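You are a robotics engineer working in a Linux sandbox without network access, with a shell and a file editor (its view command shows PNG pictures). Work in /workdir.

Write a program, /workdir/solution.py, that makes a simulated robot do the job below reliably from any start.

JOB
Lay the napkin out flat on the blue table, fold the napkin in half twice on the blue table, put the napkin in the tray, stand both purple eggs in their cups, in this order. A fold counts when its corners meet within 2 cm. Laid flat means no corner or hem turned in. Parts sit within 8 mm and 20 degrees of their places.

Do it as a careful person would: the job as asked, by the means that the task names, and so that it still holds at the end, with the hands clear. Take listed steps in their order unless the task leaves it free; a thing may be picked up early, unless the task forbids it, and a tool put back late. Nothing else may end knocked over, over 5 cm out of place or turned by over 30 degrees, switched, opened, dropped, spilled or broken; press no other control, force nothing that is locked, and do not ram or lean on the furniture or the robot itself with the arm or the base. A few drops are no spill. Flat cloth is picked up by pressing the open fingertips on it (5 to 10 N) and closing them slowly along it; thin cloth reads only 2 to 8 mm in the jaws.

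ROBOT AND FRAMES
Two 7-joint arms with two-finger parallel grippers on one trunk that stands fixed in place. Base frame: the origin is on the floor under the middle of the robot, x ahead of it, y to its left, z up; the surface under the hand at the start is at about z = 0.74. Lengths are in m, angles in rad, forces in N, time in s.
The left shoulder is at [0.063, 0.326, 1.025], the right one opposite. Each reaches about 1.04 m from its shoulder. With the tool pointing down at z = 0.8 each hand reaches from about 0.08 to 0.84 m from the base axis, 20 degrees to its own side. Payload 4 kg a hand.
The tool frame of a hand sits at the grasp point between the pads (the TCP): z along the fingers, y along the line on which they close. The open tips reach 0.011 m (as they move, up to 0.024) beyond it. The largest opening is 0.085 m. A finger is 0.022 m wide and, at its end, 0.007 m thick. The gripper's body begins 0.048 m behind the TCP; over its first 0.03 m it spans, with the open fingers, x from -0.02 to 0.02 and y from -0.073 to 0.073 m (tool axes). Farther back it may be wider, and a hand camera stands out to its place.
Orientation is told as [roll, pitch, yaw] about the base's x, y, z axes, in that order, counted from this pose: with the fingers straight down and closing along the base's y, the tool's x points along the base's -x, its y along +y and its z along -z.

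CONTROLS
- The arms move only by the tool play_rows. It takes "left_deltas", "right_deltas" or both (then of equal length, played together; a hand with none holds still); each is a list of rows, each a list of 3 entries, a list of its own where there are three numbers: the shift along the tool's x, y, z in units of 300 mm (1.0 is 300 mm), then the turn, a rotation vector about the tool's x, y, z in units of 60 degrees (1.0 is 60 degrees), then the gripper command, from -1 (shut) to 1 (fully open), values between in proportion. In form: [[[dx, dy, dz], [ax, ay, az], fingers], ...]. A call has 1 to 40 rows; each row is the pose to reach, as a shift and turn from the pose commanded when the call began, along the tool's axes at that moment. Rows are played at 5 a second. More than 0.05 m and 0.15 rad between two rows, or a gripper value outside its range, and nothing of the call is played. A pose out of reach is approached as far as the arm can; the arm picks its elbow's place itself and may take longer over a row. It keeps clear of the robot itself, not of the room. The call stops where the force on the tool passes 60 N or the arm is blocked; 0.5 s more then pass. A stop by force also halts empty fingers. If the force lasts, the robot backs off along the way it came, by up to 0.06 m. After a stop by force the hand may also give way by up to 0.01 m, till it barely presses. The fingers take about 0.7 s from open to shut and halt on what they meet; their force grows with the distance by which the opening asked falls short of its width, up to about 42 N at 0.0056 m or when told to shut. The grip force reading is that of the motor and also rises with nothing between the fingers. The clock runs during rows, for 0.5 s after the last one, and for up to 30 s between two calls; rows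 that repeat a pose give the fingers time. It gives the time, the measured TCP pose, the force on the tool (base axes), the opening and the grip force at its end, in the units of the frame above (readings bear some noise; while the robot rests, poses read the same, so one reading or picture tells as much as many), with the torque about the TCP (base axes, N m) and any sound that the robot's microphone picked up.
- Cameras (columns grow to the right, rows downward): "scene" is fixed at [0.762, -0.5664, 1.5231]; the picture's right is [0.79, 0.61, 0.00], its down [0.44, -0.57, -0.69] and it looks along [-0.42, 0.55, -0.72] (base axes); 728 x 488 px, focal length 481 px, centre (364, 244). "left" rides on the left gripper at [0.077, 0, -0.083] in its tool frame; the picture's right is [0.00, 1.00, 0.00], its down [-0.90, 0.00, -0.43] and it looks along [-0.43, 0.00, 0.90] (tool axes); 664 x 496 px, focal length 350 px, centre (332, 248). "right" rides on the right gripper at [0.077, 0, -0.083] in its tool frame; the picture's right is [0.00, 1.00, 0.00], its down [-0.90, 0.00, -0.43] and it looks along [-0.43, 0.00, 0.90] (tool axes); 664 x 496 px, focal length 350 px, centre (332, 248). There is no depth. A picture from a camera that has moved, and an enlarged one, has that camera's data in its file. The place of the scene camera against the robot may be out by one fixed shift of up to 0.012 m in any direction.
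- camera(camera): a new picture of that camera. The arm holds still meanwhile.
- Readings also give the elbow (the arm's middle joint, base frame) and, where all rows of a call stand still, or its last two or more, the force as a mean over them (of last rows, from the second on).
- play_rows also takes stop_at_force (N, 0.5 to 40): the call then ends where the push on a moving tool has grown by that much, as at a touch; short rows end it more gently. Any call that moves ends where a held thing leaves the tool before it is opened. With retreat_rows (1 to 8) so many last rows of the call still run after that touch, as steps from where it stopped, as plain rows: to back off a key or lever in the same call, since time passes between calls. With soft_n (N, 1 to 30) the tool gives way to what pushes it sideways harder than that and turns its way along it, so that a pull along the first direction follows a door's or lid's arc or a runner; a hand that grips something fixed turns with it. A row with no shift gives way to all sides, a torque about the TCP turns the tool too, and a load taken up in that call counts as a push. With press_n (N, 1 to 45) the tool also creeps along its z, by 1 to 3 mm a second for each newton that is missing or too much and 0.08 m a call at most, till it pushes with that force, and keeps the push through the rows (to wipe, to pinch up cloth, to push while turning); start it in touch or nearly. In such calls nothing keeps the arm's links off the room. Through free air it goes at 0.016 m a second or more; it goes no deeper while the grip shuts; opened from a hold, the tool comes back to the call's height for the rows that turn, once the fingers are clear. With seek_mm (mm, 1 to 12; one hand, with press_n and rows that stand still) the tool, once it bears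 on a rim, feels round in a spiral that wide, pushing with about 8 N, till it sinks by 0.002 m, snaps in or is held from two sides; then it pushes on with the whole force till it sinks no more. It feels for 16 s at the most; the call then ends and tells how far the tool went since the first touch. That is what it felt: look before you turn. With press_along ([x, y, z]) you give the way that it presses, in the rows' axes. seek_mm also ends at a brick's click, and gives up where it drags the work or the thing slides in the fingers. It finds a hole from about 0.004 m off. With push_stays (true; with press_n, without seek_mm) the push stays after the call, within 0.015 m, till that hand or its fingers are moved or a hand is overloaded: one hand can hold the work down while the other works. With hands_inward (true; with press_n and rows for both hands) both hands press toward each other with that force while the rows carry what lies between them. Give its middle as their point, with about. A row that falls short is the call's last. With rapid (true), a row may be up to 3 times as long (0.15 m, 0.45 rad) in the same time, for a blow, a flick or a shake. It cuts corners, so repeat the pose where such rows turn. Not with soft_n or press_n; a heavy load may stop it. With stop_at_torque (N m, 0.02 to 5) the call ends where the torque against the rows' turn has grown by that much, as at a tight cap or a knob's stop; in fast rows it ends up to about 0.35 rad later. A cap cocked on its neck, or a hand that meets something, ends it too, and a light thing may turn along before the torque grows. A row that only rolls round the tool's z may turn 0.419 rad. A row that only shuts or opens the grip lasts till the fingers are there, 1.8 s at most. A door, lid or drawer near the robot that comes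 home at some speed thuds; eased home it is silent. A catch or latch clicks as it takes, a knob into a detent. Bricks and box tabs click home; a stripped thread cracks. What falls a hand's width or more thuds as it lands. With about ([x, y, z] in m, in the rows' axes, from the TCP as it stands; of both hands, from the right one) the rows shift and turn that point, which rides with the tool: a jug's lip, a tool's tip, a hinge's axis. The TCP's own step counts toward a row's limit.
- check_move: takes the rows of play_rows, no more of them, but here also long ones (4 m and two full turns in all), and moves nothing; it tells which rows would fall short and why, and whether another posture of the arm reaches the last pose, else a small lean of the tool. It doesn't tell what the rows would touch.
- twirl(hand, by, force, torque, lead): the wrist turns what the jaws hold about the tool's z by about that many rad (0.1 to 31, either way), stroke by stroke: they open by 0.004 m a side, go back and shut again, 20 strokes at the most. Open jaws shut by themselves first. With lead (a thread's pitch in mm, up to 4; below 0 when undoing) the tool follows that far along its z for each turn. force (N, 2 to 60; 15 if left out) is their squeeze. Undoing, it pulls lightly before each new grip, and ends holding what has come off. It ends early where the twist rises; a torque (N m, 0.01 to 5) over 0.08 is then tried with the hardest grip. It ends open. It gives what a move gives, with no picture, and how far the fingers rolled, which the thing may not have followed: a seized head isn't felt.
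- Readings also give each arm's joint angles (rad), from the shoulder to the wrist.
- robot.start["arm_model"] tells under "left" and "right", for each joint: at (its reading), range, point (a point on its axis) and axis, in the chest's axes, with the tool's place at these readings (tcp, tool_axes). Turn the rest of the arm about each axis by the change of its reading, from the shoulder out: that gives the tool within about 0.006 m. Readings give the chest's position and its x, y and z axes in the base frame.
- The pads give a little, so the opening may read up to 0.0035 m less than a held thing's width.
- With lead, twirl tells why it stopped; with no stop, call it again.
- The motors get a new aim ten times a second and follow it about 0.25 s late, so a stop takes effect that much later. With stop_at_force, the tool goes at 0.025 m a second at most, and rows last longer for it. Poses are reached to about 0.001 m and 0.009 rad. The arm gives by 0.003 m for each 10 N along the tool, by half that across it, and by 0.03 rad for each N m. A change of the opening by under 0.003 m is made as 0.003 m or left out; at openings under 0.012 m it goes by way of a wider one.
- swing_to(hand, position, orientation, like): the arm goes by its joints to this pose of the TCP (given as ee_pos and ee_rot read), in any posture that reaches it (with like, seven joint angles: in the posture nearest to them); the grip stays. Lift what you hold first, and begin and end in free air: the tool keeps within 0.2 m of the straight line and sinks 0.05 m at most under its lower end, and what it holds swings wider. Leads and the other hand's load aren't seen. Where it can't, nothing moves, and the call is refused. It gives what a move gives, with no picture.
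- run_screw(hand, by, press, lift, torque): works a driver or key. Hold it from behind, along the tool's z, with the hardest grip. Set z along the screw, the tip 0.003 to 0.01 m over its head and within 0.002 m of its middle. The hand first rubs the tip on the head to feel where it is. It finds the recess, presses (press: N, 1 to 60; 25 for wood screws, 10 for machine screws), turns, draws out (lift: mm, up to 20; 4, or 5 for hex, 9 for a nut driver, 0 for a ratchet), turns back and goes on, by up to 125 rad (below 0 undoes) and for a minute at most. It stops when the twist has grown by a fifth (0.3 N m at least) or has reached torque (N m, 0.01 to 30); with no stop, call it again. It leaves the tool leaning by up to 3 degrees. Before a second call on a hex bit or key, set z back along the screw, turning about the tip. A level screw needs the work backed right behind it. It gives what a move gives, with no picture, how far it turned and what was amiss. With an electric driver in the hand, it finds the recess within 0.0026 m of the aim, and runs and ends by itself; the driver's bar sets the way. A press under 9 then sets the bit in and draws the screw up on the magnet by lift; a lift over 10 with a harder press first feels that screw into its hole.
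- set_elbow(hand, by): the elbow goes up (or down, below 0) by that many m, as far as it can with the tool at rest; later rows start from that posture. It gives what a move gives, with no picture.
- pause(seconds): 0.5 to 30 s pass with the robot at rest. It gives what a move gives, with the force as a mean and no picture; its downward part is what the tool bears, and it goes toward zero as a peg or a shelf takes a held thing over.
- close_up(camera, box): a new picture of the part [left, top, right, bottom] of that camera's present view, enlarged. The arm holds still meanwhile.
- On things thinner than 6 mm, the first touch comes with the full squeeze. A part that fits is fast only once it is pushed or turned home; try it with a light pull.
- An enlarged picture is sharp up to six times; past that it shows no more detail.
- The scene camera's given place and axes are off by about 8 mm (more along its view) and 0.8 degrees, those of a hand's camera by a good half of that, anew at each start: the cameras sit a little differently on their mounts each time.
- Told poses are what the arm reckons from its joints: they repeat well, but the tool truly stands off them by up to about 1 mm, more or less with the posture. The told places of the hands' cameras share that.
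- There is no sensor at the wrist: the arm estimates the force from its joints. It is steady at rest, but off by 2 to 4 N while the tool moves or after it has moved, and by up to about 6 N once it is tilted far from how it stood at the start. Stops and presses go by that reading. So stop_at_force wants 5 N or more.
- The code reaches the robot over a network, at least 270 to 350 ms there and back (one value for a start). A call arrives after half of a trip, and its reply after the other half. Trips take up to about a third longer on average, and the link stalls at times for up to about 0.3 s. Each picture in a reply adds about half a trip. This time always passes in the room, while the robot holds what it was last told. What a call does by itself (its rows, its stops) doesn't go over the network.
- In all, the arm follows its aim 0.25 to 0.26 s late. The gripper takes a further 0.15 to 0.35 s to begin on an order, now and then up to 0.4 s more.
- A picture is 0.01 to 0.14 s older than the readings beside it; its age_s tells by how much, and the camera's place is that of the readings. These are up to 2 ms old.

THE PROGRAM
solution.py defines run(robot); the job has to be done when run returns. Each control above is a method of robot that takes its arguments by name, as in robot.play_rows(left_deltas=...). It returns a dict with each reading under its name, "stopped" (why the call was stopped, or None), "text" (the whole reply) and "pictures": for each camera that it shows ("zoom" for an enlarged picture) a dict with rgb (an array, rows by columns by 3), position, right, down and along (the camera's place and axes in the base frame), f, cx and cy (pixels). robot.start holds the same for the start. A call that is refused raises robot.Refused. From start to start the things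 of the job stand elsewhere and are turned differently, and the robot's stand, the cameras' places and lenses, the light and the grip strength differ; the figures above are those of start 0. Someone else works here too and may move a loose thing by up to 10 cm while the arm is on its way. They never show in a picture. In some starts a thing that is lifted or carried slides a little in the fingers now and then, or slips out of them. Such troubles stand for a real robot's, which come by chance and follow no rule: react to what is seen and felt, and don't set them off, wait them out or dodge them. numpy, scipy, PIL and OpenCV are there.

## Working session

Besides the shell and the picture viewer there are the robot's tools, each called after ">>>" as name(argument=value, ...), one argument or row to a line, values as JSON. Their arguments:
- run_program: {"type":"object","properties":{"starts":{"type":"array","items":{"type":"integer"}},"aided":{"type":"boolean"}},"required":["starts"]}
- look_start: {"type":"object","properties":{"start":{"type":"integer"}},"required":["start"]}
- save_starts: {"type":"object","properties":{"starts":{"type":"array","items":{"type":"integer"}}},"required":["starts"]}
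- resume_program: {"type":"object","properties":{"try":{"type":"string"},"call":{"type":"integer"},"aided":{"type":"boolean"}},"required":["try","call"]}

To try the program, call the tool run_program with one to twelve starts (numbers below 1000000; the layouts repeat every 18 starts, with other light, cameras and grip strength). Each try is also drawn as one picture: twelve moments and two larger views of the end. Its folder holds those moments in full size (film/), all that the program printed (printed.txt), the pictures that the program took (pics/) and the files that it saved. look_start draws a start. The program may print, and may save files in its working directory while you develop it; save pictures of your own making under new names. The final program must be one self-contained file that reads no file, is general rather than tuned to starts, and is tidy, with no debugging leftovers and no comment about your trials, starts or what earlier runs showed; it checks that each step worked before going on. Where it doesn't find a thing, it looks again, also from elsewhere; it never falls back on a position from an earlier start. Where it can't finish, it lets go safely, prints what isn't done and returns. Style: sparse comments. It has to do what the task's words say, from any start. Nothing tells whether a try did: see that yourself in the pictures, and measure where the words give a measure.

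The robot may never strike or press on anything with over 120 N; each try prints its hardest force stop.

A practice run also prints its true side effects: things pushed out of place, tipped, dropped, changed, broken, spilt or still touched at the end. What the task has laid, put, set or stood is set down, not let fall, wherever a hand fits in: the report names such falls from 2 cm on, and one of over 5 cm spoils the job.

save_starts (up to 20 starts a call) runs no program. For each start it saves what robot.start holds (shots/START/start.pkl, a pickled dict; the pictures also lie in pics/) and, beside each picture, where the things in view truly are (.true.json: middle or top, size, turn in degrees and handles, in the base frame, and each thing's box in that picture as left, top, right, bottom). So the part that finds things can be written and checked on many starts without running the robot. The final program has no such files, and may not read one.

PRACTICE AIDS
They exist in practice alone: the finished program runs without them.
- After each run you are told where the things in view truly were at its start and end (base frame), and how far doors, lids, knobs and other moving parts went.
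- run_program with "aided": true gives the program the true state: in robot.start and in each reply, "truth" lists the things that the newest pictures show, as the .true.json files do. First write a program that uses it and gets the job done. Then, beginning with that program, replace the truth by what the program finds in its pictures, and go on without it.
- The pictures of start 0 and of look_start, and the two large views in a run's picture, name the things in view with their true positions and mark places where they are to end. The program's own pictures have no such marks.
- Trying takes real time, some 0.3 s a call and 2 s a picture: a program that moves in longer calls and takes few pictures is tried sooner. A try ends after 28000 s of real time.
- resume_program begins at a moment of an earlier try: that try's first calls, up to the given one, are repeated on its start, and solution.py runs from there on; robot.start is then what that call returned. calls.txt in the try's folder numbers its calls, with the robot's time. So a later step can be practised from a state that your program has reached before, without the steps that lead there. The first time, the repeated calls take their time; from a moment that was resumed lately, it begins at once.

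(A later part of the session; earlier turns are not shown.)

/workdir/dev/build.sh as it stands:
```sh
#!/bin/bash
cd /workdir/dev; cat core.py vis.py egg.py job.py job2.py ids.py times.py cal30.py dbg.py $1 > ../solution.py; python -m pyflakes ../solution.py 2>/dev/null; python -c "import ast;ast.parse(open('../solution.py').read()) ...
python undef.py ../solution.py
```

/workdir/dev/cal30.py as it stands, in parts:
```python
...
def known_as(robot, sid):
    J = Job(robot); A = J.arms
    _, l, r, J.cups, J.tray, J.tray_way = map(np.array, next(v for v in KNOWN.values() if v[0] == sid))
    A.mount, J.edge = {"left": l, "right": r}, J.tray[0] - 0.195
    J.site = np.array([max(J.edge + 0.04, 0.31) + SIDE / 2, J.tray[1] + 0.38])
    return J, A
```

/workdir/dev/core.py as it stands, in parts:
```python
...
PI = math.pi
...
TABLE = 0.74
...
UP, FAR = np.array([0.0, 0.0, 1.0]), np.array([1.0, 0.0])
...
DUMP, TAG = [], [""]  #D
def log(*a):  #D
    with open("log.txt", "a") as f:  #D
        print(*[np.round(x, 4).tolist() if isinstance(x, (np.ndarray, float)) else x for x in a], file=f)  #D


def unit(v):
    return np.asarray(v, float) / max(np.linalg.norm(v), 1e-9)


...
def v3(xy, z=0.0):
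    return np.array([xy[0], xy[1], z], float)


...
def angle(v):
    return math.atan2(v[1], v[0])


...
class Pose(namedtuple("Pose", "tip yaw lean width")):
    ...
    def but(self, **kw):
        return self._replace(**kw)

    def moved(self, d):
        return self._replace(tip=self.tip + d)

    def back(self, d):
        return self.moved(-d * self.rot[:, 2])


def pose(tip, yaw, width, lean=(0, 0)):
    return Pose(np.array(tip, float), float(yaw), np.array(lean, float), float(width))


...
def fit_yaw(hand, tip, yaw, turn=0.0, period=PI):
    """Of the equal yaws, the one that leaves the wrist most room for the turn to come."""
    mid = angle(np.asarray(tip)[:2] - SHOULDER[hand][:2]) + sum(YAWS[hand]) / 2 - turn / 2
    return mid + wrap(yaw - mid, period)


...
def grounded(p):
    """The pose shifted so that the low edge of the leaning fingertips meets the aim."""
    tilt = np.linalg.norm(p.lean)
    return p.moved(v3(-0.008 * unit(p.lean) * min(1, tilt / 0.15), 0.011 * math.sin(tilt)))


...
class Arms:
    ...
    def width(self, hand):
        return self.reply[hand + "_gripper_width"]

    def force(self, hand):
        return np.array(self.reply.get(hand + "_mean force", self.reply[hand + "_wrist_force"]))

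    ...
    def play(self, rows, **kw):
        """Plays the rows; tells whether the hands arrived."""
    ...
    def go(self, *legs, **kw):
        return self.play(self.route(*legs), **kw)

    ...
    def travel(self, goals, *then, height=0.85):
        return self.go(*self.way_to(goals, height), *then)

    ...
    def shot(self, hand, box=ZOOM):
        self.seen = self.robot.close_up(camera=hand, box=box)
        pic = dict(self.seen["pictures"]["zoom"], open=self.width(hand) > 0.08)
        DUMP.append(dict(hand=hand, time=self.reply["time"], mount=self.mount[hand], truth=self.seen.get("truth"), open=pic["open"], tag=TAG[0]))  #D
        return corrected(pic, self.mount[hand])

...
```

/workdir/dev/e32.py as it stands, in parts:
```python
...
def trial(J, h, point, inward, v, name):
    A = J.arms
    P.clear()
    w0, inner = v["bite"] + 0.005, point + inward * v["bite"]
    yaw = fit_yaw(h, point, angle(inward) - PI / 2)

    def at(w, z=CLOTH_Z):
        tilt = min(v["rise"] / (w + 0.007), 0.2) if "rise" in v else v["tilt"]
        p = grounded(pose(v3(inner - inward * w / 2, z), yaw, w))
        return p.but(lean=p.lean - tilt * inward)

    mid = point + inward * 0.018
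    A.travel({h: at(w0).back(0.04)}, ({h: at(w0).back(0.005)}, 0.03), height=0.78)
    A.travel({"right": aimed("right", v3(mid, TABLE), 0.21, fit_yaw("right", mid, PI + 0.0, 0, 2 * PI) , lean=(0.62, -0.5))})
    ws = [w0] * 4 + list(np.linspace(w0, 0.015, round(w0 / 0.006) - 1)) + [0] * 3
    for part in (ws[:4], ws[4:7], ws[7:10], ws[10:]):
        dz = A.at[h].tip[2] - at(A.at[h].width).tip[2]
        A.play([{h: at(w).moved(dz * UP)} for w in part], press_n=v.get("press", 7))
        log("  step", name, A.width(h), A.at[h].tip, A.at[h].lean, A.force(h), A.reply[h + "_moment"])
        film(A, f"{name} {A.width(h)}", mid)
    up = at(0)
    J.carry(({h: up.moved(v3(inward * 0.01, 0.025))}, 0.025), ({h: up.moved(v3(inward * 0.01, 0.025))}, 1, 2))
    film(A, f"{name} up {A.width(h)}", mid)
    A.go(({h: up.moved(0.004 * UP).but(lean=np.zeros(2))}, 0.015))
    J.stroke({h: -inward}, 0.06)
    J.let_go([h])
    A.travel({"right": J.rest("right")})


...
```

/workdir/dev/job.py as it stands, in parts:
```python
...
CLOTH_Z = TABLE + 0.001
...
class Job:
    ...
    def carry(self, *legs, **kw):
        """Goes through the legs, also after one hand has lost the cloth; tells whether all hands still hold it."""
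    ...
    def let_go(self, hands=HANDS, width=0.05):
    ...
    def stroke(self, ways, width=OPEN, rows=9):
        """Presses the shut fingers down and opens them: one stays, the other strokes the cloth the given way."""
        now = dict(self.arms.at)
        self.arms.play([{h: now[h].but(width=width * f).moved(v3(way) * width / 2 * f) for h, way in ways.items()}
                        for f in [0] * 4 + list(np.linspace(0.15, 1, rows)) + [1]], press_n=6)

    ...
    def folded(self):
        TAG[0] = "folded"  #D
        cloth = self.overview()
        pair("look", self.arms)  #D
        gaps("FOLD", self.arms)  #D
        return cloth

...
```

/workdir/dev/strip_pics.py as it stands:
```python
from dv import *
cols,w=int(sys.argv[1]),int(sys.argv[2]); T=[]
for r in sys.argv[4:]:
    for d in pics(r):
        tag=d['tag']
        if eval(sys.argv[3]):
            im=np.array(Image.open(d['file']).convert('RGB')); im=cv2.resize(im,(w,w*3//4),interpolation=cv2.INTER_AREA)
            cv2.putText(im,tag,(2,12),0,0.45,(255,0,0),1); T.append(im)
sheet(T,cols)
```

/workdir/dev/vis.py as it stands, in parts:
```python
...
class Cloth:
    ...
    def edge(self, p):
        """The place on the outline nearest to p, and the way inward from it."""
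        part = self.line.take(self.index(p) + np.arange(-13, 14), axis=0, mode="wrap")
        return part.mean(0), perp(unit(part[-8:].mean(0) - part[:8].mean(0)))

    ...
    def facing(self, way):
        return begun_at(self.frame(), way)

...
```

View /workdir/w/m.png

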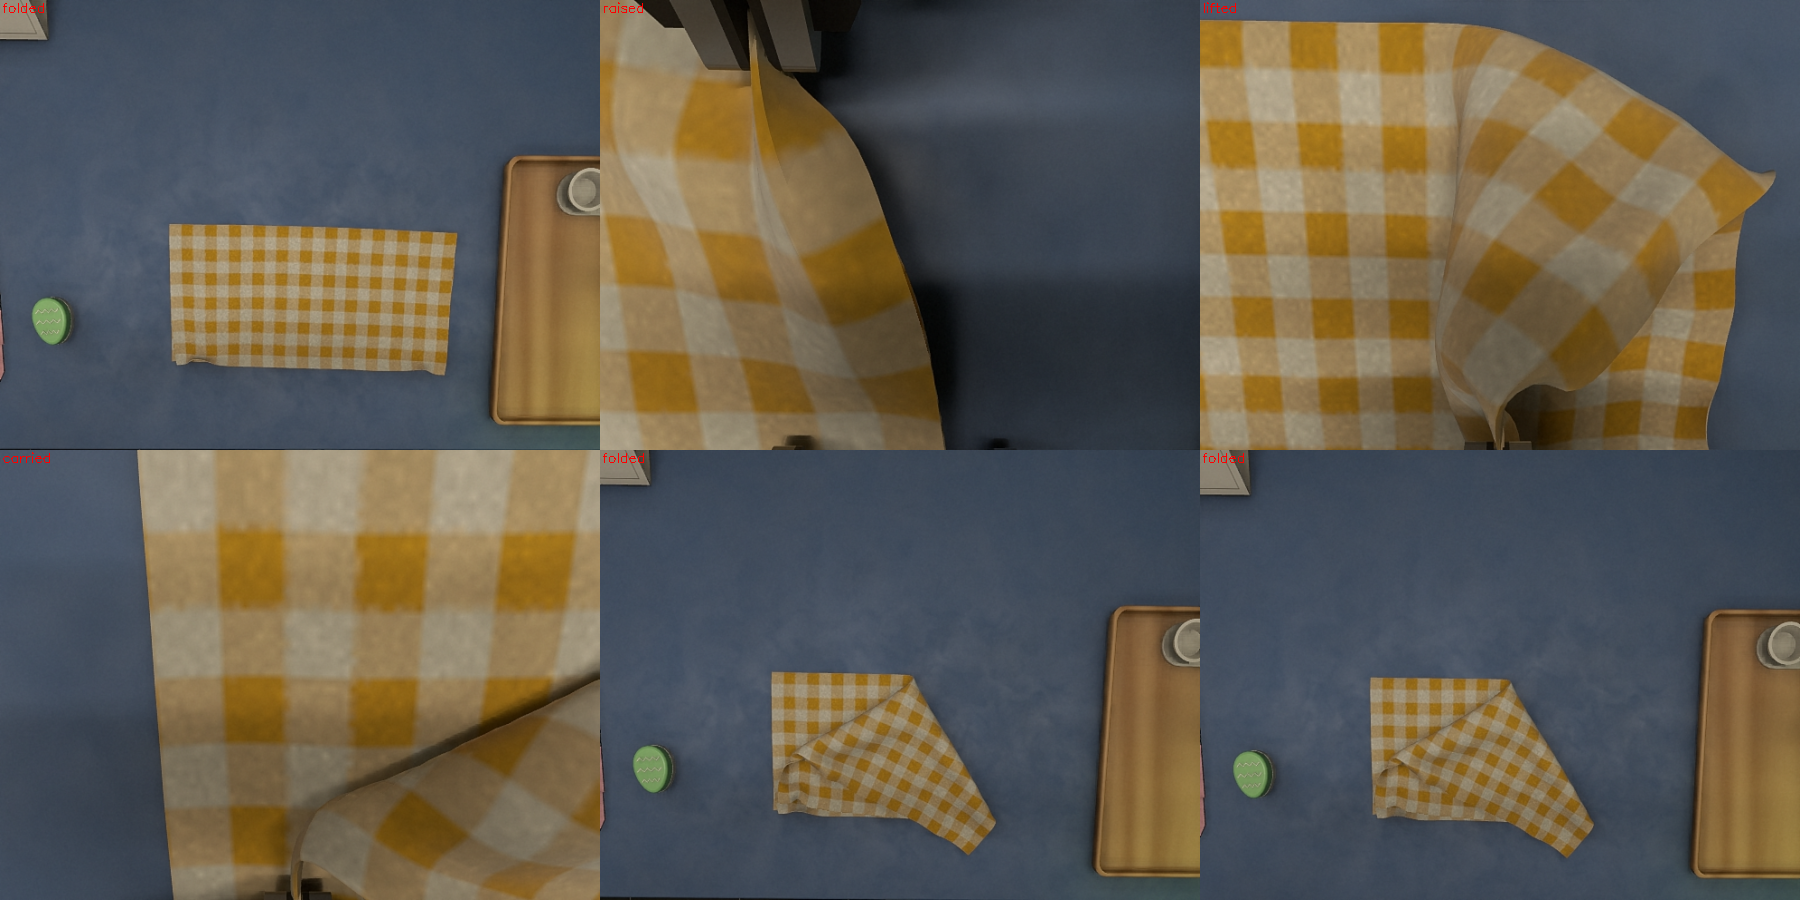

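```bash
cd /workdir/dev; cat > e34.py <<'E'


BOX = [212, 290, 452, 470]


def probe(J, p, yaw, w, lean, press, name):
    A = J.arms
    q = pose(v3(p, TABLE + 0.006), yaw, w, lean)
    A.travel({"left": q.back(0.015)}, ({"left": q}, 0.02), height=0.76)
    A.play([{"left": q}] * 12, press_n=press)
    log("PROBE", name, round((A.at["left"].tip[2] - TABLE) * 1000, 2), A.at["left"].lean, A.force("left"), A.reply["left_moment"], A.width("left"))
    A.go({"left": q.back(0.015)})


def trial(J, h, point, inward, v, name):
    A = J.arms
    w0, inner = v["bite"] + 0.005, point + inward * v["bite"]
    yaw = fit_yaw(h, point, angle(inward) - PI / 2)

    def at(w, z=CLOTH_Z):
        tilt = min(v["rise"] / (w + 0.007), 0.2) if "rise" in v else v["tilt"]
        p = grounded(pose(v3(inner - inward * w / 2, z), yaw, w))
        return p.but(lean=p.lean - tilt * inward)

    A.travel({h: at(w0).back(0.04)}, ({h: at(w0).back(0.005)}, 0.03), height=0.78)
    ws = [w0] * 4 + list(np.linspace(w0, 0.015, round(w0 / 0.006) - 1)) + [0] * 3
    for part in (ws[:7], ws[7:10], ws[10:]):
        dz = A.at[h].tip[2] - at(A.at[h].width).tip[2]
        A.play([{h: at(w).moved(dz * UP)} for w in part], press_n=v.get("press", 7))
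        log("  step", name, A.width(h), A.at[h].tip, A.at[h].lean, A.force(h), A.reply[h + "_moment"])
        TAG[0] = f"{name} {A.width(h)}"
        A.shot(h, BOX)
    up = at(0)
    J.carry(({h: up.moved(v3(inward * 0.02, 0.04))}, 0.025), ({h: up.moved(v3(inward * 0.02, 0.04))}, 1, 2))
    TAG[0] = f"{name} up {A.width(h)}"
    A.shot(h, BOX)
    A.go(({h: up.moved(0.004 * UP).but(lean=np.zeros(2))}, 0.015))
    J.stroke({h: -inward}, 0.06)
    J.let_go([h])


def main(robot):
    J, A = known_as(robot, 30)
    cloth = J.folded()
    f = cloth.facing(FAR)
    across, hem = unit(f[0] + f[1] - f[2] - f[3]), unit(f[2] - f[3])
    p = cloth.edge(f[3] + 0.09 * across)[0]
    yaw = fit_yaw("left", p, angle(hem) - PI / 2)
    for d, name in ((-0.02, "table"), (0.03, "two")):
        probe(J, p + d * hem, yaw, 0, (0, 0), 7, name)
    for d, name in ((-0.04, "table"), (0.06, "two")):
        probe(J, p + d * hem + 0.0 * across, yaw, 0.025, (0, 0), 7, name + " open")
    for tilt in (0, 0.025, 0.05, 0.075, 0.1):
        probe(J, p + 0.0165 * hem, yaw, 0.043, -tilt * hem, 7, f"tilt{tilt}")
    for c, s, d, v in ((3, 1, 0.05, dict(bite=0.038, tilt=0.025)), (2, -1, 0.05, dict(bite=0.038, tilt=0.05)),
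                       (3, 1, 0.115, dict(bite=0.038, tilt=0.0)), (2, -1, 0.115, dict(bite=0.038, tilt=0.025, press=12))):
        cloth = J.folded()
        f = cloth.facing(FAR)
        trial(J, "left", cloth.edge(f[c] + d * across)[0], s * hem, v, str(v["tilt"]))
E
./build.sh e34.py
```

```text
undefined: {}
```

>>> resume_program(
  try="072_start30",
  call=55,
  aided=true,
)

```text
start 30: the program ran to its end; ended at 320 s after 85 calls; force stops 0; side effects: none; picture: runs/075_start30/film.png
truly, at the start (base frame, m): napkin middle [0.517, 0.199, 0.758], its own corners [[0.492, 0.151, 0.741], [0.405, 0.19, 0.751], [0.485, 0.29, 0.74], [0.679, 0.183, 0.741]], 30% lying open; blue table top [0.547, 0.298, 0.74], turned 90.0 degrees; breakfast tray top [0.402, -0.18, 0.745], turned -90.0 degrees; purple egg middle [0.627, -0.377, 0.761], turned 65.0 degrees; purple egg middle [0.32, -0.406, 0.761], turned -14.0 degrees; double egg cup middle [0.525, -0.18, 0.76], turned 90.0 degrees; tray middle [0.402, -0.18, 0.75], turned -90.0 degrees; drying stand middle [0.437, -0.365, 0.747], turned -180.0 degrees; green iced cake middle [0.367, 0.5, 0.752], turned -175.0 degrees; pink cake box right back ear middle [0.488, 0.592, 0.741], turned to 0.0 degrees (shut 90.0, open 0.0); pink cake box right side middle [0.4, 0.592, 0.741], turned to 0.0 degrees (shut 90.0, open 0.0); pink cake box right lid wing middle [0.574, 0.602, 0.741], turned to 0.0 degrees (shut 90.0, open 0.0)
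truly, at the end (base frame, m): napkin middle [0.389, 0.176, 0.743], its own corners [[0.306, 0.007, 0.751], [0.318, 0.354, 0.741], [0.319, 0.352, 0.742], [0.344, 0.015, 0.745]], 46% lying open; blue table top [0.547, 0.298, 0.74], turned 90.0 degrees; breakfast tray top [0.402, -0.183, 0.745], turned -90.0 degrees; purple egg middle [0.627, -0.377, 0.761], turned 65.0 degrees; purple egg middle [0.32, -0.406, 0.761], turned -14.0 degrees; green iced cake middle [0.367, 0.5, 0.752], turned -175.0 degrees; pink cake box right side middle [0.4, 0.592, 0.741], turned to 0.0 degrees (shut 90.0, open 0.0); pink cake box right back ear middle [0.488, 0.592, 0.741], turned to 0.0 degrees (shut 90.0, open 0.0); tray middle [0.402, -0.183, 0.75], turned -90.0 degrees; pink cake box right front ear middle [0.31, 0.592, 0.741], turned to -0.0 degrees (shut 90.0, open 0.0); double egg cup middle [0.525, -0.182, 0.76], turned 90.0 degrees; drying stand middle [0.437, -0.365, 0.747], turned -180.0 degrees; pink cake box right lid wing middle [0.574, 0.602, 0.741], turned to 0.0 degrees (shut 90.0, open 0.0); pink cake box middle [0.4, 0.7, 0.741], turned -90.0 degrees; pink cake box back wall middle [0.488, 0.7, 0.741], turned to -0.0 degrees (shut 90.0, open 0.0); pink cake box front wall middle [0.312, 0.7, 0.741], turned to -0.0 degrees (shut 90.0, open 0.0)
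truly, parts that move: pink cake box right back ear turns from 90 (shut) to 0 (open) degrees: 0 at the start, 0 to 0 on the way, 0 at the end; pink cake box right side turns from 90 (shut) to 0 (open) degrees: 0 at the start, 0 to 0 on the way, 0 at the end; pink cake box right lid wing turns from 90 (shut) to 0 (open) degrees: 0 at the start, 0 to 0 on the way, 0 at the end; pink cake box right front ear turns from 90 (shut) to 0 (open) degrees: -0 at the start, -0 to -0 on the way, -0 at the end; pink cake box front wall turns from 90 (shut) to 0 (open) degrees: -0 at the start, -0 to -0 on the way, -0 at the end; pink cake box wall top turns from 90 (shut) to 0 (open) degrees: -0 at the start, -0 to -0 on the way, -0 at the end; pink cake box back wall turns from 90 (shut) to 0 (open) degrees: -0 at the start, -0 to -0 on the way, -0 at the end
```

```bash
cd /workdir/dev; grep -vE "^(overview)" ../runs/075_start30/log.txt | cut -c1-200; python strip_pics.py 4 450 "tag!='folded'" ../runs/075_start30
```

```text
FOLD 165.3 open 0.5 gap [8, 12]
PROBE table 0.2 [-0.0022, -0.0059] [1.2, 0.6, 5.05] [0.08, 0.36, 0.13] 0.0
PROBE two 1.3 [0.0001, 0.004] [0.46, -0.1, 6.38] [0.15, 0.15, 0.1] 0.0
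PROBE table open 14.5 [0.0034, -0.0161] [1.13, -1.06, 8.93] [-0.11, 0.13, -0.11] 0.0253
PROBE two open 1.4 [0.0019, -0.0041] [1.61, 0.14, 6.57] [0.0, 0.33, -0.04] 0.0249
PROBE tilt0 -0.7 [-0.0001, -0.004] [0.56, 0.65, 5.66] [0.25, 0.28, 0.05] 0.0431
PROBE tilt0.025 -1.09 [0.0014, -0.023] [0.13, 0.21, 5.82] [0.26, 0.26, 0.07] 0.0431
PROBE tilt0.05 -0.88 [-0.0012, -0.042] [-1.23, -0.53, 6.25] [-0.05, 0.22, 0.03] 0.0431
PROBE tilt0.075 -0.24 [-0.002, -0.073] [0.27, -1.08, 5.28] [0.06, 0.18, 0.0] 0.0431
PROBE tilt0.1 0.82 [-0.0047, -0.0989] [-0.19, -0.72, 6.04] [0.0, 0.17, -0.07] 0.0431
FOLD 223.7 open 0.5 gap [8, 11]
  step 0.025 0.0325 [0.3519, 0.0211, 0.74] [0.0011, -0.029] [1.0, -2.6, 7.9] [0.12, 0.17, 0.04]
  step 0.025 0.0141 [0.3517, 0.0313, 0.7414] [-0.0039, -0.0299] [0.6, -0.8, 9.3] [0.11, 0.1, 0.01]
  step 0.025 0.0051 [0.3522, 0.0394, 0.7417] [0.0013, -0.023] [0.22, -0.25, 7.65] [0.09, 0.02, -0.09]
FOLD 248.4 open 0.48 gap [9, 14]
  step 0.05 0.0329 [0.3612, 0.3351, 0.7405] [-0.0008, 0.045] [0.9, 3.6, 7.9] [0.26, 0.48, 0.05]
  step 0.05 0.0137 [0.3607, 0.3234, 0.7411] [0.0019, 0.059] [1.6, 1.1, 6.7] [-0.03, 0.4, 0.0]
  step 0.05 0.004 [0.3598, 0.3172, 0.7417] [0.0037, 0.0539] [1.48, 0.06, 8.05] [-0.04, 0.27, 0.01]
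FOLD 273.5 open 0.47 gap [12, 15]
  step 0.0 0.0319 [0.4142, 0.0309, 0.7413] [-0.0003, -0.014] [0.4, -0.3, 8.6] [0.37, 0.19, -0.02]
  step 0.0 0.0148 [0.4142, 0.0398, 0.7424] [0.0022, 0.0069] [0.4, -0.4, 8.4] [0.09, 0.07, -0.02]
  step 0.0 0.0025 [0.4147, 0.048, 0.7423] [0.0021, 0.0019] [1.01, -0.76, 7.0] [0.01, 0.22, -0.1]
FOLD 298.4 open 0.48 gap [12, 39]
  step 0.025 0.0319 [0.4221, 0.3283, 0.7404] [-0.0031, 0.0301] [-0.7, 0.5, 14.7] [-0.07, 0.59, -0.11]
  step 0.025 0.0144 [0.4215, 0.3196, 0.7417] [0.0046, 0.0229] [0.8, 0.8, 12.9] [-0.13, 0.28, -0.09]
  step 0.025 0.0087 [0.4223, 0.3127, 0.7418] [0.0008, 0.024] [1.52, 2.4, 11.71] [-0.07, 0.4, -0.02]
```

View /workdir/w/m.png

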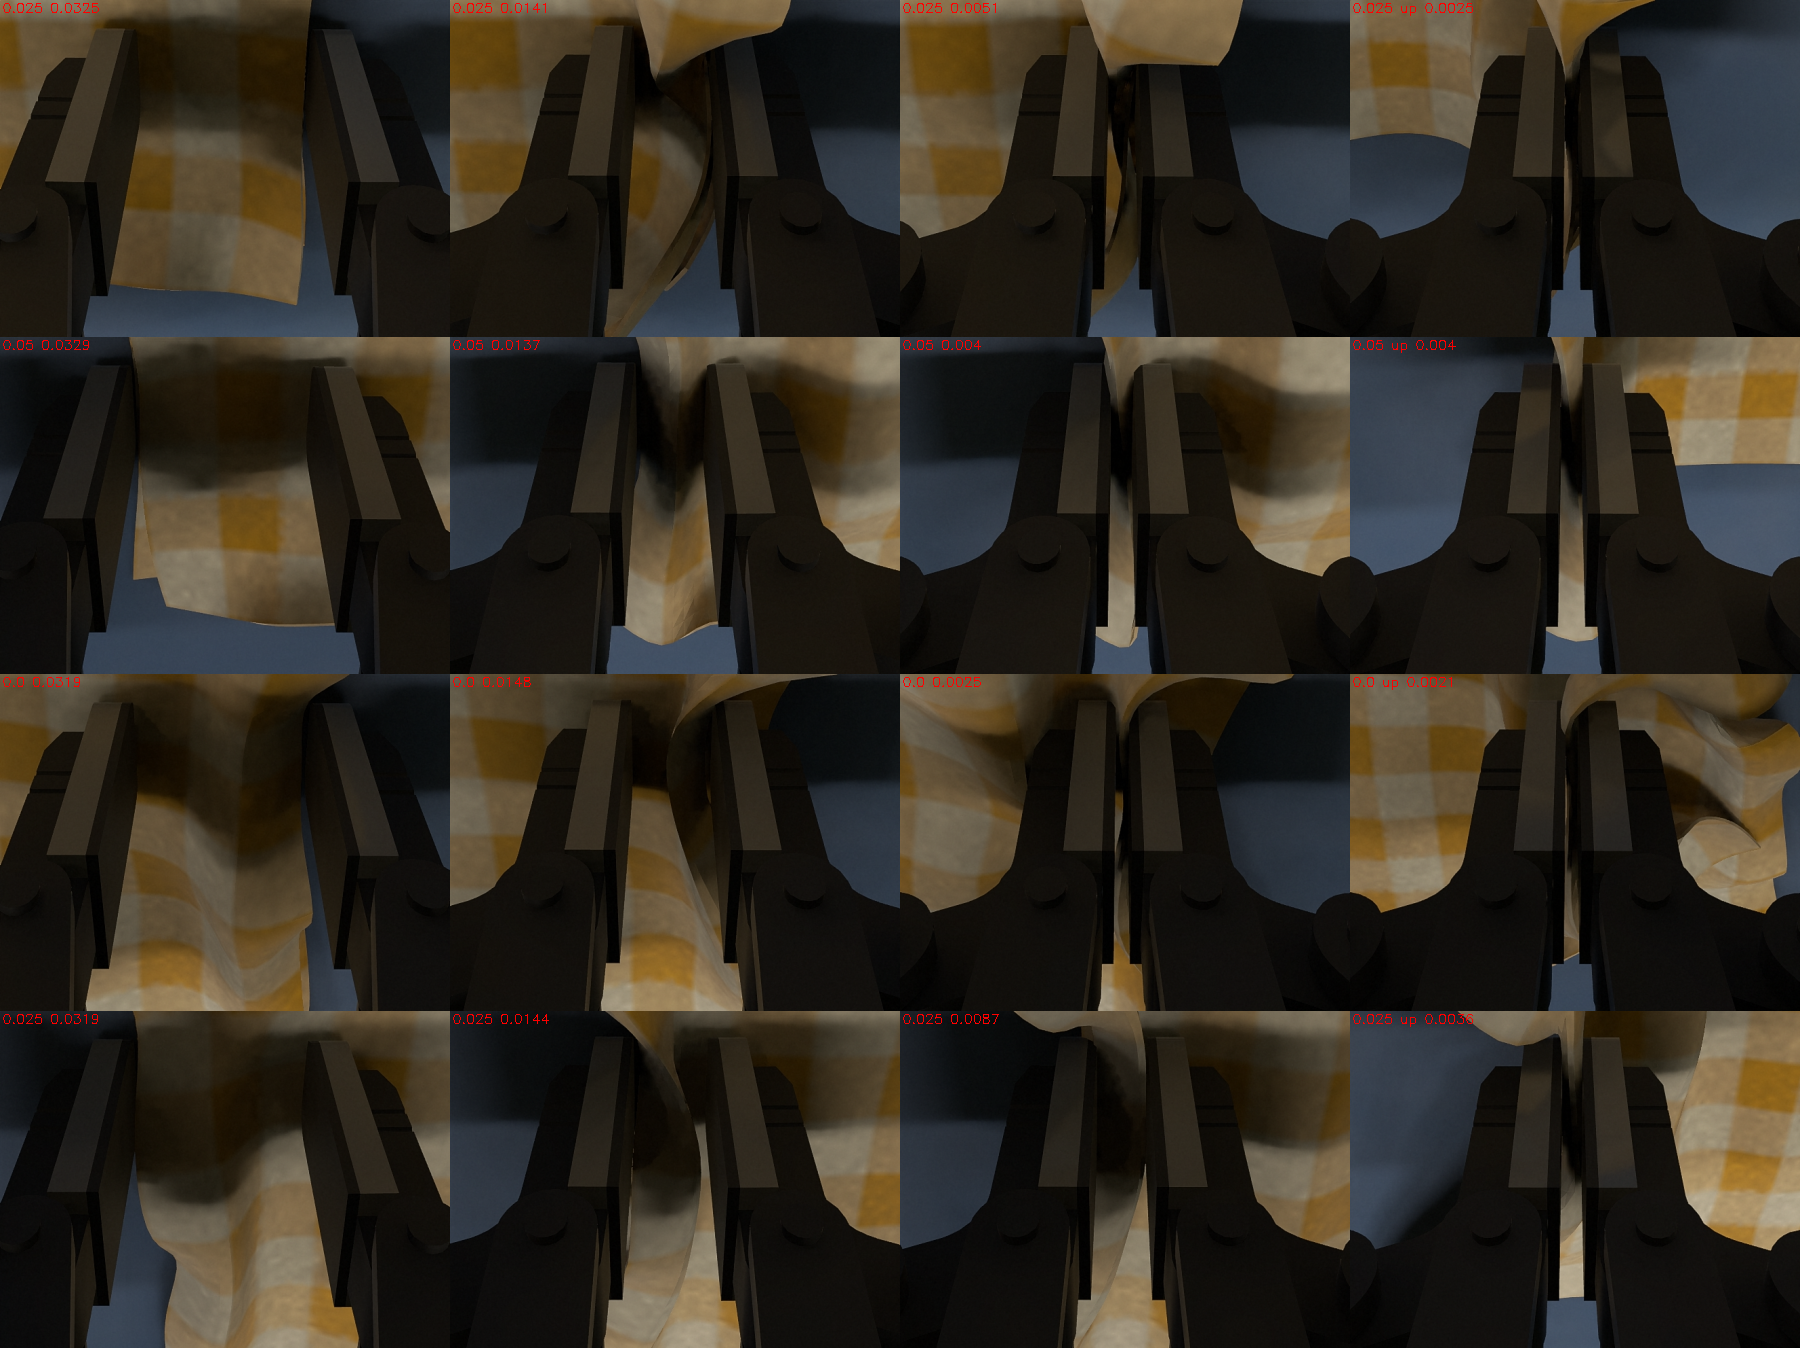

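```bash
cd /workdir/runs; for r in 069_start* 070_start* 071_start*; do awk -v r=${r:1:2}s${r:9} '/pinch/{p=$0; n=gsub(/\(/,"(",p); one=(n==1 && p ~ /left/); if(one){split(p,a,", "); w=a[length(a)]; line=r" w="w; on=1; next} else on=0} on&&/@lifted|@carried|missed|@opened|@swept|@look/{line=line" "$1" "$2" "$3; if($1=="@lifted"||$1=="@carried")line=line" "$NF} on&&/^FOLD/{print line" gap "$6$7; on=0}' $r/log.txt; done | sed -E 's/\)\]//; s/@//g' | grep -E "lifted|carried|missed" | cut -c1-230
```

```text
69s30 w=0.0036 lifted [-258,-18,100] [-294,-21,69] [0.0036] carried [-33,-16,33] [-60,-2,4] [0.0036] opened [1,4,5] [-6,5,20] swept [1,8,2] [-2,8,11] gap 13
69s31 w=0.0024 lifted [-235,-12,90] [-285,-16,87] [0.0024] carried [-11,-5,20] [-59,-39,19] [0.0024] opened [-4,-6,8] [-76,-3,6] swept [-2,-7,8] [-18,-14,27] gap 30
69s32 w=0.0041 missed [0.0019]  gap [6,24]
69s34 w=0.0057 lifted [-304,-41,62] [-307,-54,45] [0.0034] carried [-58,-23,35] [-81,-20,5] [0.0034] opened [2,-1,0] [-1,2,5] swept [2,0,0] [-2,2,3] gap 6
69s35 w=0.0052 lifted [-289,-36,35] [-286,-14,93] [0.0052] carried [-75,-37,13] [-54,-9,26] [0.0056] opened [-75,-38,13] [0,1,9] swept [-26,-45,40] [20,17,0] gap 74
69s36 w=0.0053 lifted [-256,-30,100] [-290,-23,70] [0.0053] carried [-27,-28,32] [-55,-11,4] [0.0053] opened [8,-8,0] [3,-3,16] swept [8,-5,0] [7,-2,5] gap 12
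69s37 w=0.0052 missed [0.0]  gap [21,112]
69s38 w=0.0024 lifted [-294,-3,76] [-276,-26,72] [0.0024] carried [-71,11,25] [-52,-6,7] [0.0024] opened [3,25,14] [-12,6,21] swept [6,33,10] [40,-14,6] gap 60
69s39 w=0.0051 lifted [-285,-20,95] [-301,-39,66] [0.0051] carried [-48,-15,35] [-61,-8,4] [0.0051] opened [3,-2,6] [-3,1,15] swept [3,-1,6] [-3,1,15] gap 13
69s40 w=0.0 missed [0.0]  gap [11,13]
69s41 w=0.003 lifted [-260,-14,116] [-310,-42,-1] [0.003] carried [-19,-11,41] [-114,-76,1] [0.003] opened [30,-20,-1] [-126,-73,1] swept [32,-8,-1] [-122,-78,1] gap 169
70s31 w=0.0072 carried [3,-40,22] [-2,-54,-4] [0.0032] opened [14,-22,0] [5,-46,-5] swept [13,-22,2] [5,-46,-4] gap 40
70s33 w=0.0031 carried [-44,-58,0] [-72,-40,2] [0.0031] opened [-44,-55,1] [-3,16,14] swept [-45,-54,1] [-3,16,15] gap 82
70s34 w=0.0019 missed [0.0019]  gap [7,12]
70s34 w=0.0019 missed [0.0019]  gap [8,15]
70s34 w=0.0023 carried [-87,-38,8] [-92,-59,1] [0.0023] opened [-96,-20,12] [-105,-51,3] swept [22,-9,1] [-101,-62,5] gap 134
70s35 w=0.003 carried [-11,-14,36] [-31,-32,18] [0.003] opened [25,-4,0] [15,-16,11] swept [24,-3,0] [13,-10,4] gap 27
70s36 w=0.0053 carried [-54,-16,23] [-63,-21,10] [0.0036] opened [12,-5,5] [6,-5,5] swept [12,-5,5] [6,-3,3] gap 14
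70s37 w=0.0052 carried [-50,-4,37] [-63,-3,13] [0.0052] opened [5,7,0] [2,9,6] swept [5,7,0] [0,8,9] gap 11
70s38 w=0.0054 carried [-49,-9,32] [-59,-12,9] [0.0054] opened [6,1,4] [-1,0,10] swept [16,14,0] [34,-3,0] gap 34
70s41 w=0.0037 carried [-41,9,21] [-53,12,6] [0.0037] opened [7,14,4] [-8,20,28] swept [7,14,6] [-9,19,27] gap 31
71s30 w=0.0025 carried [-39,-3,37] [-44,-19,33] [0.0025] look [2,-1,4] [-5,-13,20] gap 25
71s31 w=0.0024 carried [-40,-21,18] [-29,-25,23] [0.0024] look [-23,-24,6] [-24,-25,27] gap 44
71s34 w=0.0019 missed [0.0019]  look [-345,9,22] [-349,8,7] gap [12,16]
71s34 w=0.0068 carried [-49,-3,41] [-48,-2,25] [0.0061] look [1,1,0] [-24,-2,16] gap 31
71s35 w=0.0041 carried [-26,-15,37] [-54,-11,8] [0.0041] look [7,-1,0] [-1,1,14] gap 16
71s36 w=0.0016 missed [0.0016]  look [-343,4,-4] [-330,1,1] gap [6,14]
71s37 w=0.0016 missed [0.0016]  look [-344,-10,5] [-347,-6,8] gap [6,7]
71s37 w=0.0052 carried [-55,-45,34] [-24,-14,38] [0.0028] look [-78,-68,22] [15,-14,13] gap 107
71s38 w=0.0065 carried [-22,-21,32] [-54,-15,6] [0.0068] look [5,-1,2] [-3,-7,23] gap 25
71s39 w=0.0059 carried [-27,-21,32] [-53,-16,7] [0.0059] look [2,-8,2] [-1,-7,18] gap 20
71s40 w=0.002 missed [0.002]  look [-352,-8,15] [-343,4,9] gap [12,16]
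71s41 w=0.0056 carried [-25,-15,34] [-54,-4,4] [0.0056] look [8,3,1] [0,5,16] gap 17
```

```bash
cd /workdir/dev; wc -l core.py vis.py egg.py job.py job2.py job_v72.py job_v68.py job2_v68.py dbg.py; cat core.py
```

```text
   266 core.py
   318 vis.py
    64 egg.py
   590 job.py
   186 job2.py
   546 job_v72.py
   523 job_v68.py
   185 job2_v68.py
   141 dbg.py
  2819 total
import itertools
import math
from collections import namedtuple

import cv2
import numpy as np
from scipy import ndimage, optimize
from scipy.spatial.transform import Rotation as Rot

PI = math.pi
HANDS = ("left", "right")
TABLE = 0.74
TIP = 0.024
OPEN = 0.085
SHOULDER = {"left": np.array([0.06, 0.33, 1.025]), "right": np.array([0.06, -0.33, 1.025])}
WRIST = 0.335
NEAR, REACH = 0.33, 0.705
UPPER_ARM, FOREARM = 0.42, 0.314
YAWS = {"left": (0.3, 5.4), "right": (0.9, 6.0)}
POSTURE = {"left": [0.0, 0.45, -0.5, 1.45, 0.2, 1.35, -0.4], "right": [-0.1, 0.45, -0.5, 1.45, 0.2, 1.35, -0.4]}
FLIP = np.diag([-1.0, 1.0, -1.0])
UP, FAR = np.array([0.0, 0.0, 1.0]), np.array([1.0, 0.0])
EYE = np.array([0.077, 0.0, -0.083 - TIP])
GAZE = np.array([-0.18, 0.0, 0.984])
ZOOM, WHOLE = [125, 0, 539, 310], [0, 0, 664, 496]
FINGERS = [0.24, 0.27, 0.47, 0.95], [0.5, 0.09, 0.09, 0.4]
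SIDE = 0.354
CHECK = SIDE / 24
TRAY = (0.33, 0.25)
TRAY_FLOOR, RIM = 0.745, 0.76
CUP_TOP, CUP_R, CUP_GAP = 0.775, 0.0225, 0.068
EGG_R, EGG_L, EGG_POINT = 0.0212, 0.0276, 0.0022
SEAT = 0.7905
WAYS = np.array([[math.cos(a), math.sin(a)] for a in np.arange(32) * PI / 16])


DUMP, TAG = [], [""]  #D
def log(*a):  #D
    with open("log.txt", "a") as f:  #D
        print(*[np.round(x, 4).tolist() if isinstance(x, (np.ndarray, float)) else x for x in a], file=f)  #D


def unit(v):
    return np.asarray(v, float) / max(np.linalg.norm(v), 1e-9)


def dist(a, b):
    return float(np.linalg.norm(np.asarray(a) - b))


def v3(xy, z=0.0):
    return np.array([xy[0], xy[1], z], float)


def heading(a):
    return np.array([math.cos(a), math.sin(a)])


def angle(v):
    return math.atan2(v[1], v[0])


def perp(v):
    return np.array([-v[1], v[0]])


def cross(a, b):
    return a[..., 0] * b[..., 1] - a[..., 1] * b[..., 0]


def wrap(a, period=2 * PI):
    return (a + period / 2) % period - period / 2


class Pose(namedtuple("Pose", "tip yaw lean width")):
    """Place of the shut fingertips, unwrapped yaw, lean (toward the wrist, in rad) and opening."""

    @property
    def rot(self):
        return Rot.from_rotvec(v3(perp(self.lean))).as_matrix() @ Rot.from_rotvec(UP * self.yaw).as_matrix() @ FLIP

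    @property
    def tcp(self):
        return self.tip - TIP * self.rot[:, 2]

    @property
    def wrist(self):
        return self.tip - WRIST * self.rot[:, 2]

    def but(self, **kw):
        return self._replace(**kw)

    def moved(self, d):
        return self._replace(tip=self.tip + d)

    def back(self, d):
        return self.moved(-d * self.rot[:, 2])


def pose(tip, yaw, width, lean=(0, 0)):
    return Pose(np.array(tip, float), float(yaw), np.array(lean, float), float(width))


def pose_of(tip, rot, width):
    R = rot @ FLIP
    lean = unit(R[:2, 2]) * math.acos(min(R[2, 2], 1))
    return pose(tip, angle((Rot.from_rotvec(-v3(perp(lean))).as_matrix() @ R)[:, 0]), width, lean)


def fit_yaw(hand, tip, yaw, turn=0.0, period=PI):
    """Of the equal yaws, the one that leaves the wrist most room for the turn to come."""
    mid = angle(np.asarray(tip)[:2] - SHOULDER[hand][:2]) + sum(YAWS[hand]) / 2 - turn / 2
    return mid + wrap(yaw - mid, period)


def in_reach(hand, p, way=None):
    """The pose, leaned toward the shoulder (or along a given way) as far as the reach demands."""
    to = unit((SHOULDER[hand] - p.tip)[:2])
    way = to if way is None else way * np.sign(way @ to)
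    for a in np.arange(0, 1.2, 0.01):
        q = p.but(lean=p.lean + a * way)
        if dist(q.wrist, SHOULDER[hand]) < REACH:
            return q
    return None


def reachable(hand, p):
    return in_reach(hand, p) or p


def grounded(p):
    """The pose shifted so that the low edge of the leaning fingertips meets the aim."""
    tilt = np.linalg.norm(p.lean)
    return p.moved(v3(-0.008 * unit(p.lean) * min(1, tilt / 0.15), 0.011 * math.sin(tilt)))


def aimed(hand, target, far, yaw=None, lean=(0, 0)):
    """A pose that has the target in the clear part of the hand's picture, that far from the camera."""
    to, a = unit((SHOULDER[hand] - target)[:2]), 0
    for _ in range(50):
        p = pose(target, fit_yaw(hand, target, PI, 0, 2 * PI) if yaw is None else yaw, OPEN, lean + a * to)
        p = p.moved(-p.rot @ (EYE + far * GAZE))
        reach = dist(p.wrist, SHOULDER[hand])
        if NEAR < reach < REACH:
            break
        a += 0.02 * np.sign(reach - 0.5)
    return p


def between(a, b, step=0.045, rows=1):
    """Rows from the poses a to the poses b, each a dict by hand."""
    need = max(max((dist(a[h].tip, b[h].tip) + TIP * dist(a[h].lean, b[h].lean)) / step,
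                   math.hypot(a[h].yaw - b[h].yaw, dist(a[h].lean, b[h].lean)) / 0.13) for h in b)
    n = max(rows, math.ceil(need))
    return [{h: Pose(*(u + (v - u) * k / n for u, v in zip(a[h], b[h]))) for h in b} for k in range(1, n + 1)]


class Arms:
    def __init__(self, robot):
        self.robot, self.reply = robot, robot.start
        if "left_ee_pos" not in self.reply:  #D
            self.reply = robot.pause(seconds=0.5)  #D
        self.at, self.mount = {}, {h: np.zeros(6) for h in HANDS}
        for h in HANDS:
            w = self.width(h)
            j7 = self.reply[h + "_joint angles"][6]
            self.at[h] = pose([0, 0, 0], PI - j7 if h == "left" else PI + j7, 0 if w < 0.012 else min(w, OPEN))
            self.at[h] = self.measured(h)

    def width(self, hand):
        return self.reply[hand + "_gripper_width"]

    def force(self, hand):
        return np.array(self.reply.get(hand + "_mean force", self.reply[hand + "_wrist_force"]))

    def measured(self, hand):
        old, rot = self.at[hand], Rot.from_euler("xyz", self.reply[hand + "_ee_rot"]).as_matrix() @ FLIP
        p = pose_of(self.reply[hand + "_ee_pos"] + TIP * rot[:, 2], rot, old.width)
        return p.but(yaw=old.yaw + wrap(p.yaw - old.yaw))

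    def deltas(self, rows):
        out = {}
        for h in rows[0]:
            R, p = self.at[h].rot, self.at[h].tcp
            out[h + "_deltas"] = [[(R.T @ (r[h].tcp - p) / 0.3).tolist(),
                                   (Rot.from_matrix(R.T @ r[h].rot).as_rotvec() / (PI / 3)).tolist(),
                                   float(np.clip(2 * r[h].width / OPEN - 1, -1, 1))] for r in rows]
        return out

    def play(self, rows, **kw):
        """Plays the rows; tells whether the hands arrived."""
        while rows:
            n = next((i for i, r in enumerate(rows[:40]) if any(abs(r[h].yaw - self.at[h].yaw) > 2.2 for h in r)), 40)
            part, rows = rows[:n], rows[n:]
            self.reply = self.robot.play_rows(**self.deltas(part), **kw)
            for ln in self.reply["text"].split("\n"):  #D
                if not ln.startswith(("time", "left_", "right_", "chest", "left joints", "right joints", "stops so far")):  #D
                    log("   !", self.reply["time"], ln[:200])  #D
            short = bool(self.reply["stopped"]) or "out of reach" in self.reply["text"]
            for h, p in part[-1].items():
                self.at[h] = p
                real = self.measured(h)
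                if short or "press_n" in kw or dist(real.tip, p.tip) > 0.008:
                    self.at[h] = real
            if self.reply["stopped"] or any(dist(self.at[h].tip, p.tip) > 0.015 for h, p in part[-1].items()) and short:
                return False
            if rows:
                rows = between(self.at, rows[0]) + rows[1:]
        return True

    def route(self, *legs):
        """Rows through the legs, each a dict of poses by hand, or that with a step and a least number of rows."""
        rows, now = [], self.at
        for leg in legs:
            goal, *pace = leg if isinstance(leg, tuple) else (leg,)
            rows += between(now, goal, *pace)
            now = goal
        return rows

    def go(self, *legs, **kw):
        return self.play(self.route(*legs), **kw)

    def way_to(self, goals, height):
        """Legs up, across and down to the goals."""
        up = {h: reachable(h, self.at[h].but(tip=v3(self.at[h].tip, max(self.at[h].tip[2], height)))) for h in goals}
        over = {h: reachable(h, p.but(tip=v3(p.tip, max(p.tip[2], height)))) for h, p in goals.items()}
        return [leg for leg, end in ((up, self.at), (over, goals)) if any(dist(leg[h].tip, end[h].tip) > 1e-6 for h in goals)] + [goals]

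    def travel(self, goals, *then, height=0.85):
        return self.go(*self.way_to(goals, height), *then)

    def can(self, *legs):
        rows = self.route(*legs)
        text = self.robot.check_move(**self.deltas(rows[::-math.ceil(len(rows) / 40)][::-1]))["text"]
        log("  can", text[:200])  #D
        return "every row is in reach" in text

    def shot(self, hand, box=ZOOM):
        self.seen = self.robot.close_up(camera=hand, box=box)
        pic = dict(self.seen["pictures"]["zoom"], open=self.width(hand) > 0.08)
        DUMP.append(dict(hand=hand, time=self.reply["time"], mount=self.mount[hand], truth=self.seen.get("truth"), open=pic["open"], tag=TAG[0]))  #D
        return corrected(pic, self.mount[hand])

    def straighten(self, hand):
        """Brings an arm that has wandered into an odd posture back into the usual one."""
        joints = self.reply[hand + "_joint angles"]
        log("  joints", hand, joints, self.reply[hand + "_elbow"])  #D
        if joints[5] < 0 or not -0.5 < joints[1] < 1.1 or abs(joints[2]) > 1.8 or abs(joints[4]) > 1.5:
            p = self.at[hand]
            self.travel({hand: pose([0.45, p.tip[1], 1.02], fit_yaw(hand, [0.45, p.tip[1]], PI, 0, 2 * PI), OPEN)}, height=0.95)
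            self.swing(hand, self.at[hand])

    def swing(self, hand, p):
        rpy = Rot.from_matrix(p.rot @ FLIP).as_euler("xyz")
        try:
            self.reply = self.robot.swing_to(hand=hand, position=p.tcp.tolist(), orientation=rpy.tolist(), like=POSTURE[hand])
        except self.robot.Refused as e:
            log("refused", hand, str(e))  #D
            return self.go({hand: p})
        self.at[hand] = p.but(width=self.at[hand].width)
        self.at[hand] = self.measured(hand)
        log("swing", hand, self.reply["time"], self.reply[hand + "_joint angles"], self.reply["stopped"])  #D


def nap(reply):  #D
    return next((t for t in reply.get("truth", []) if t["name"] == "napkin"), None)  #D
```

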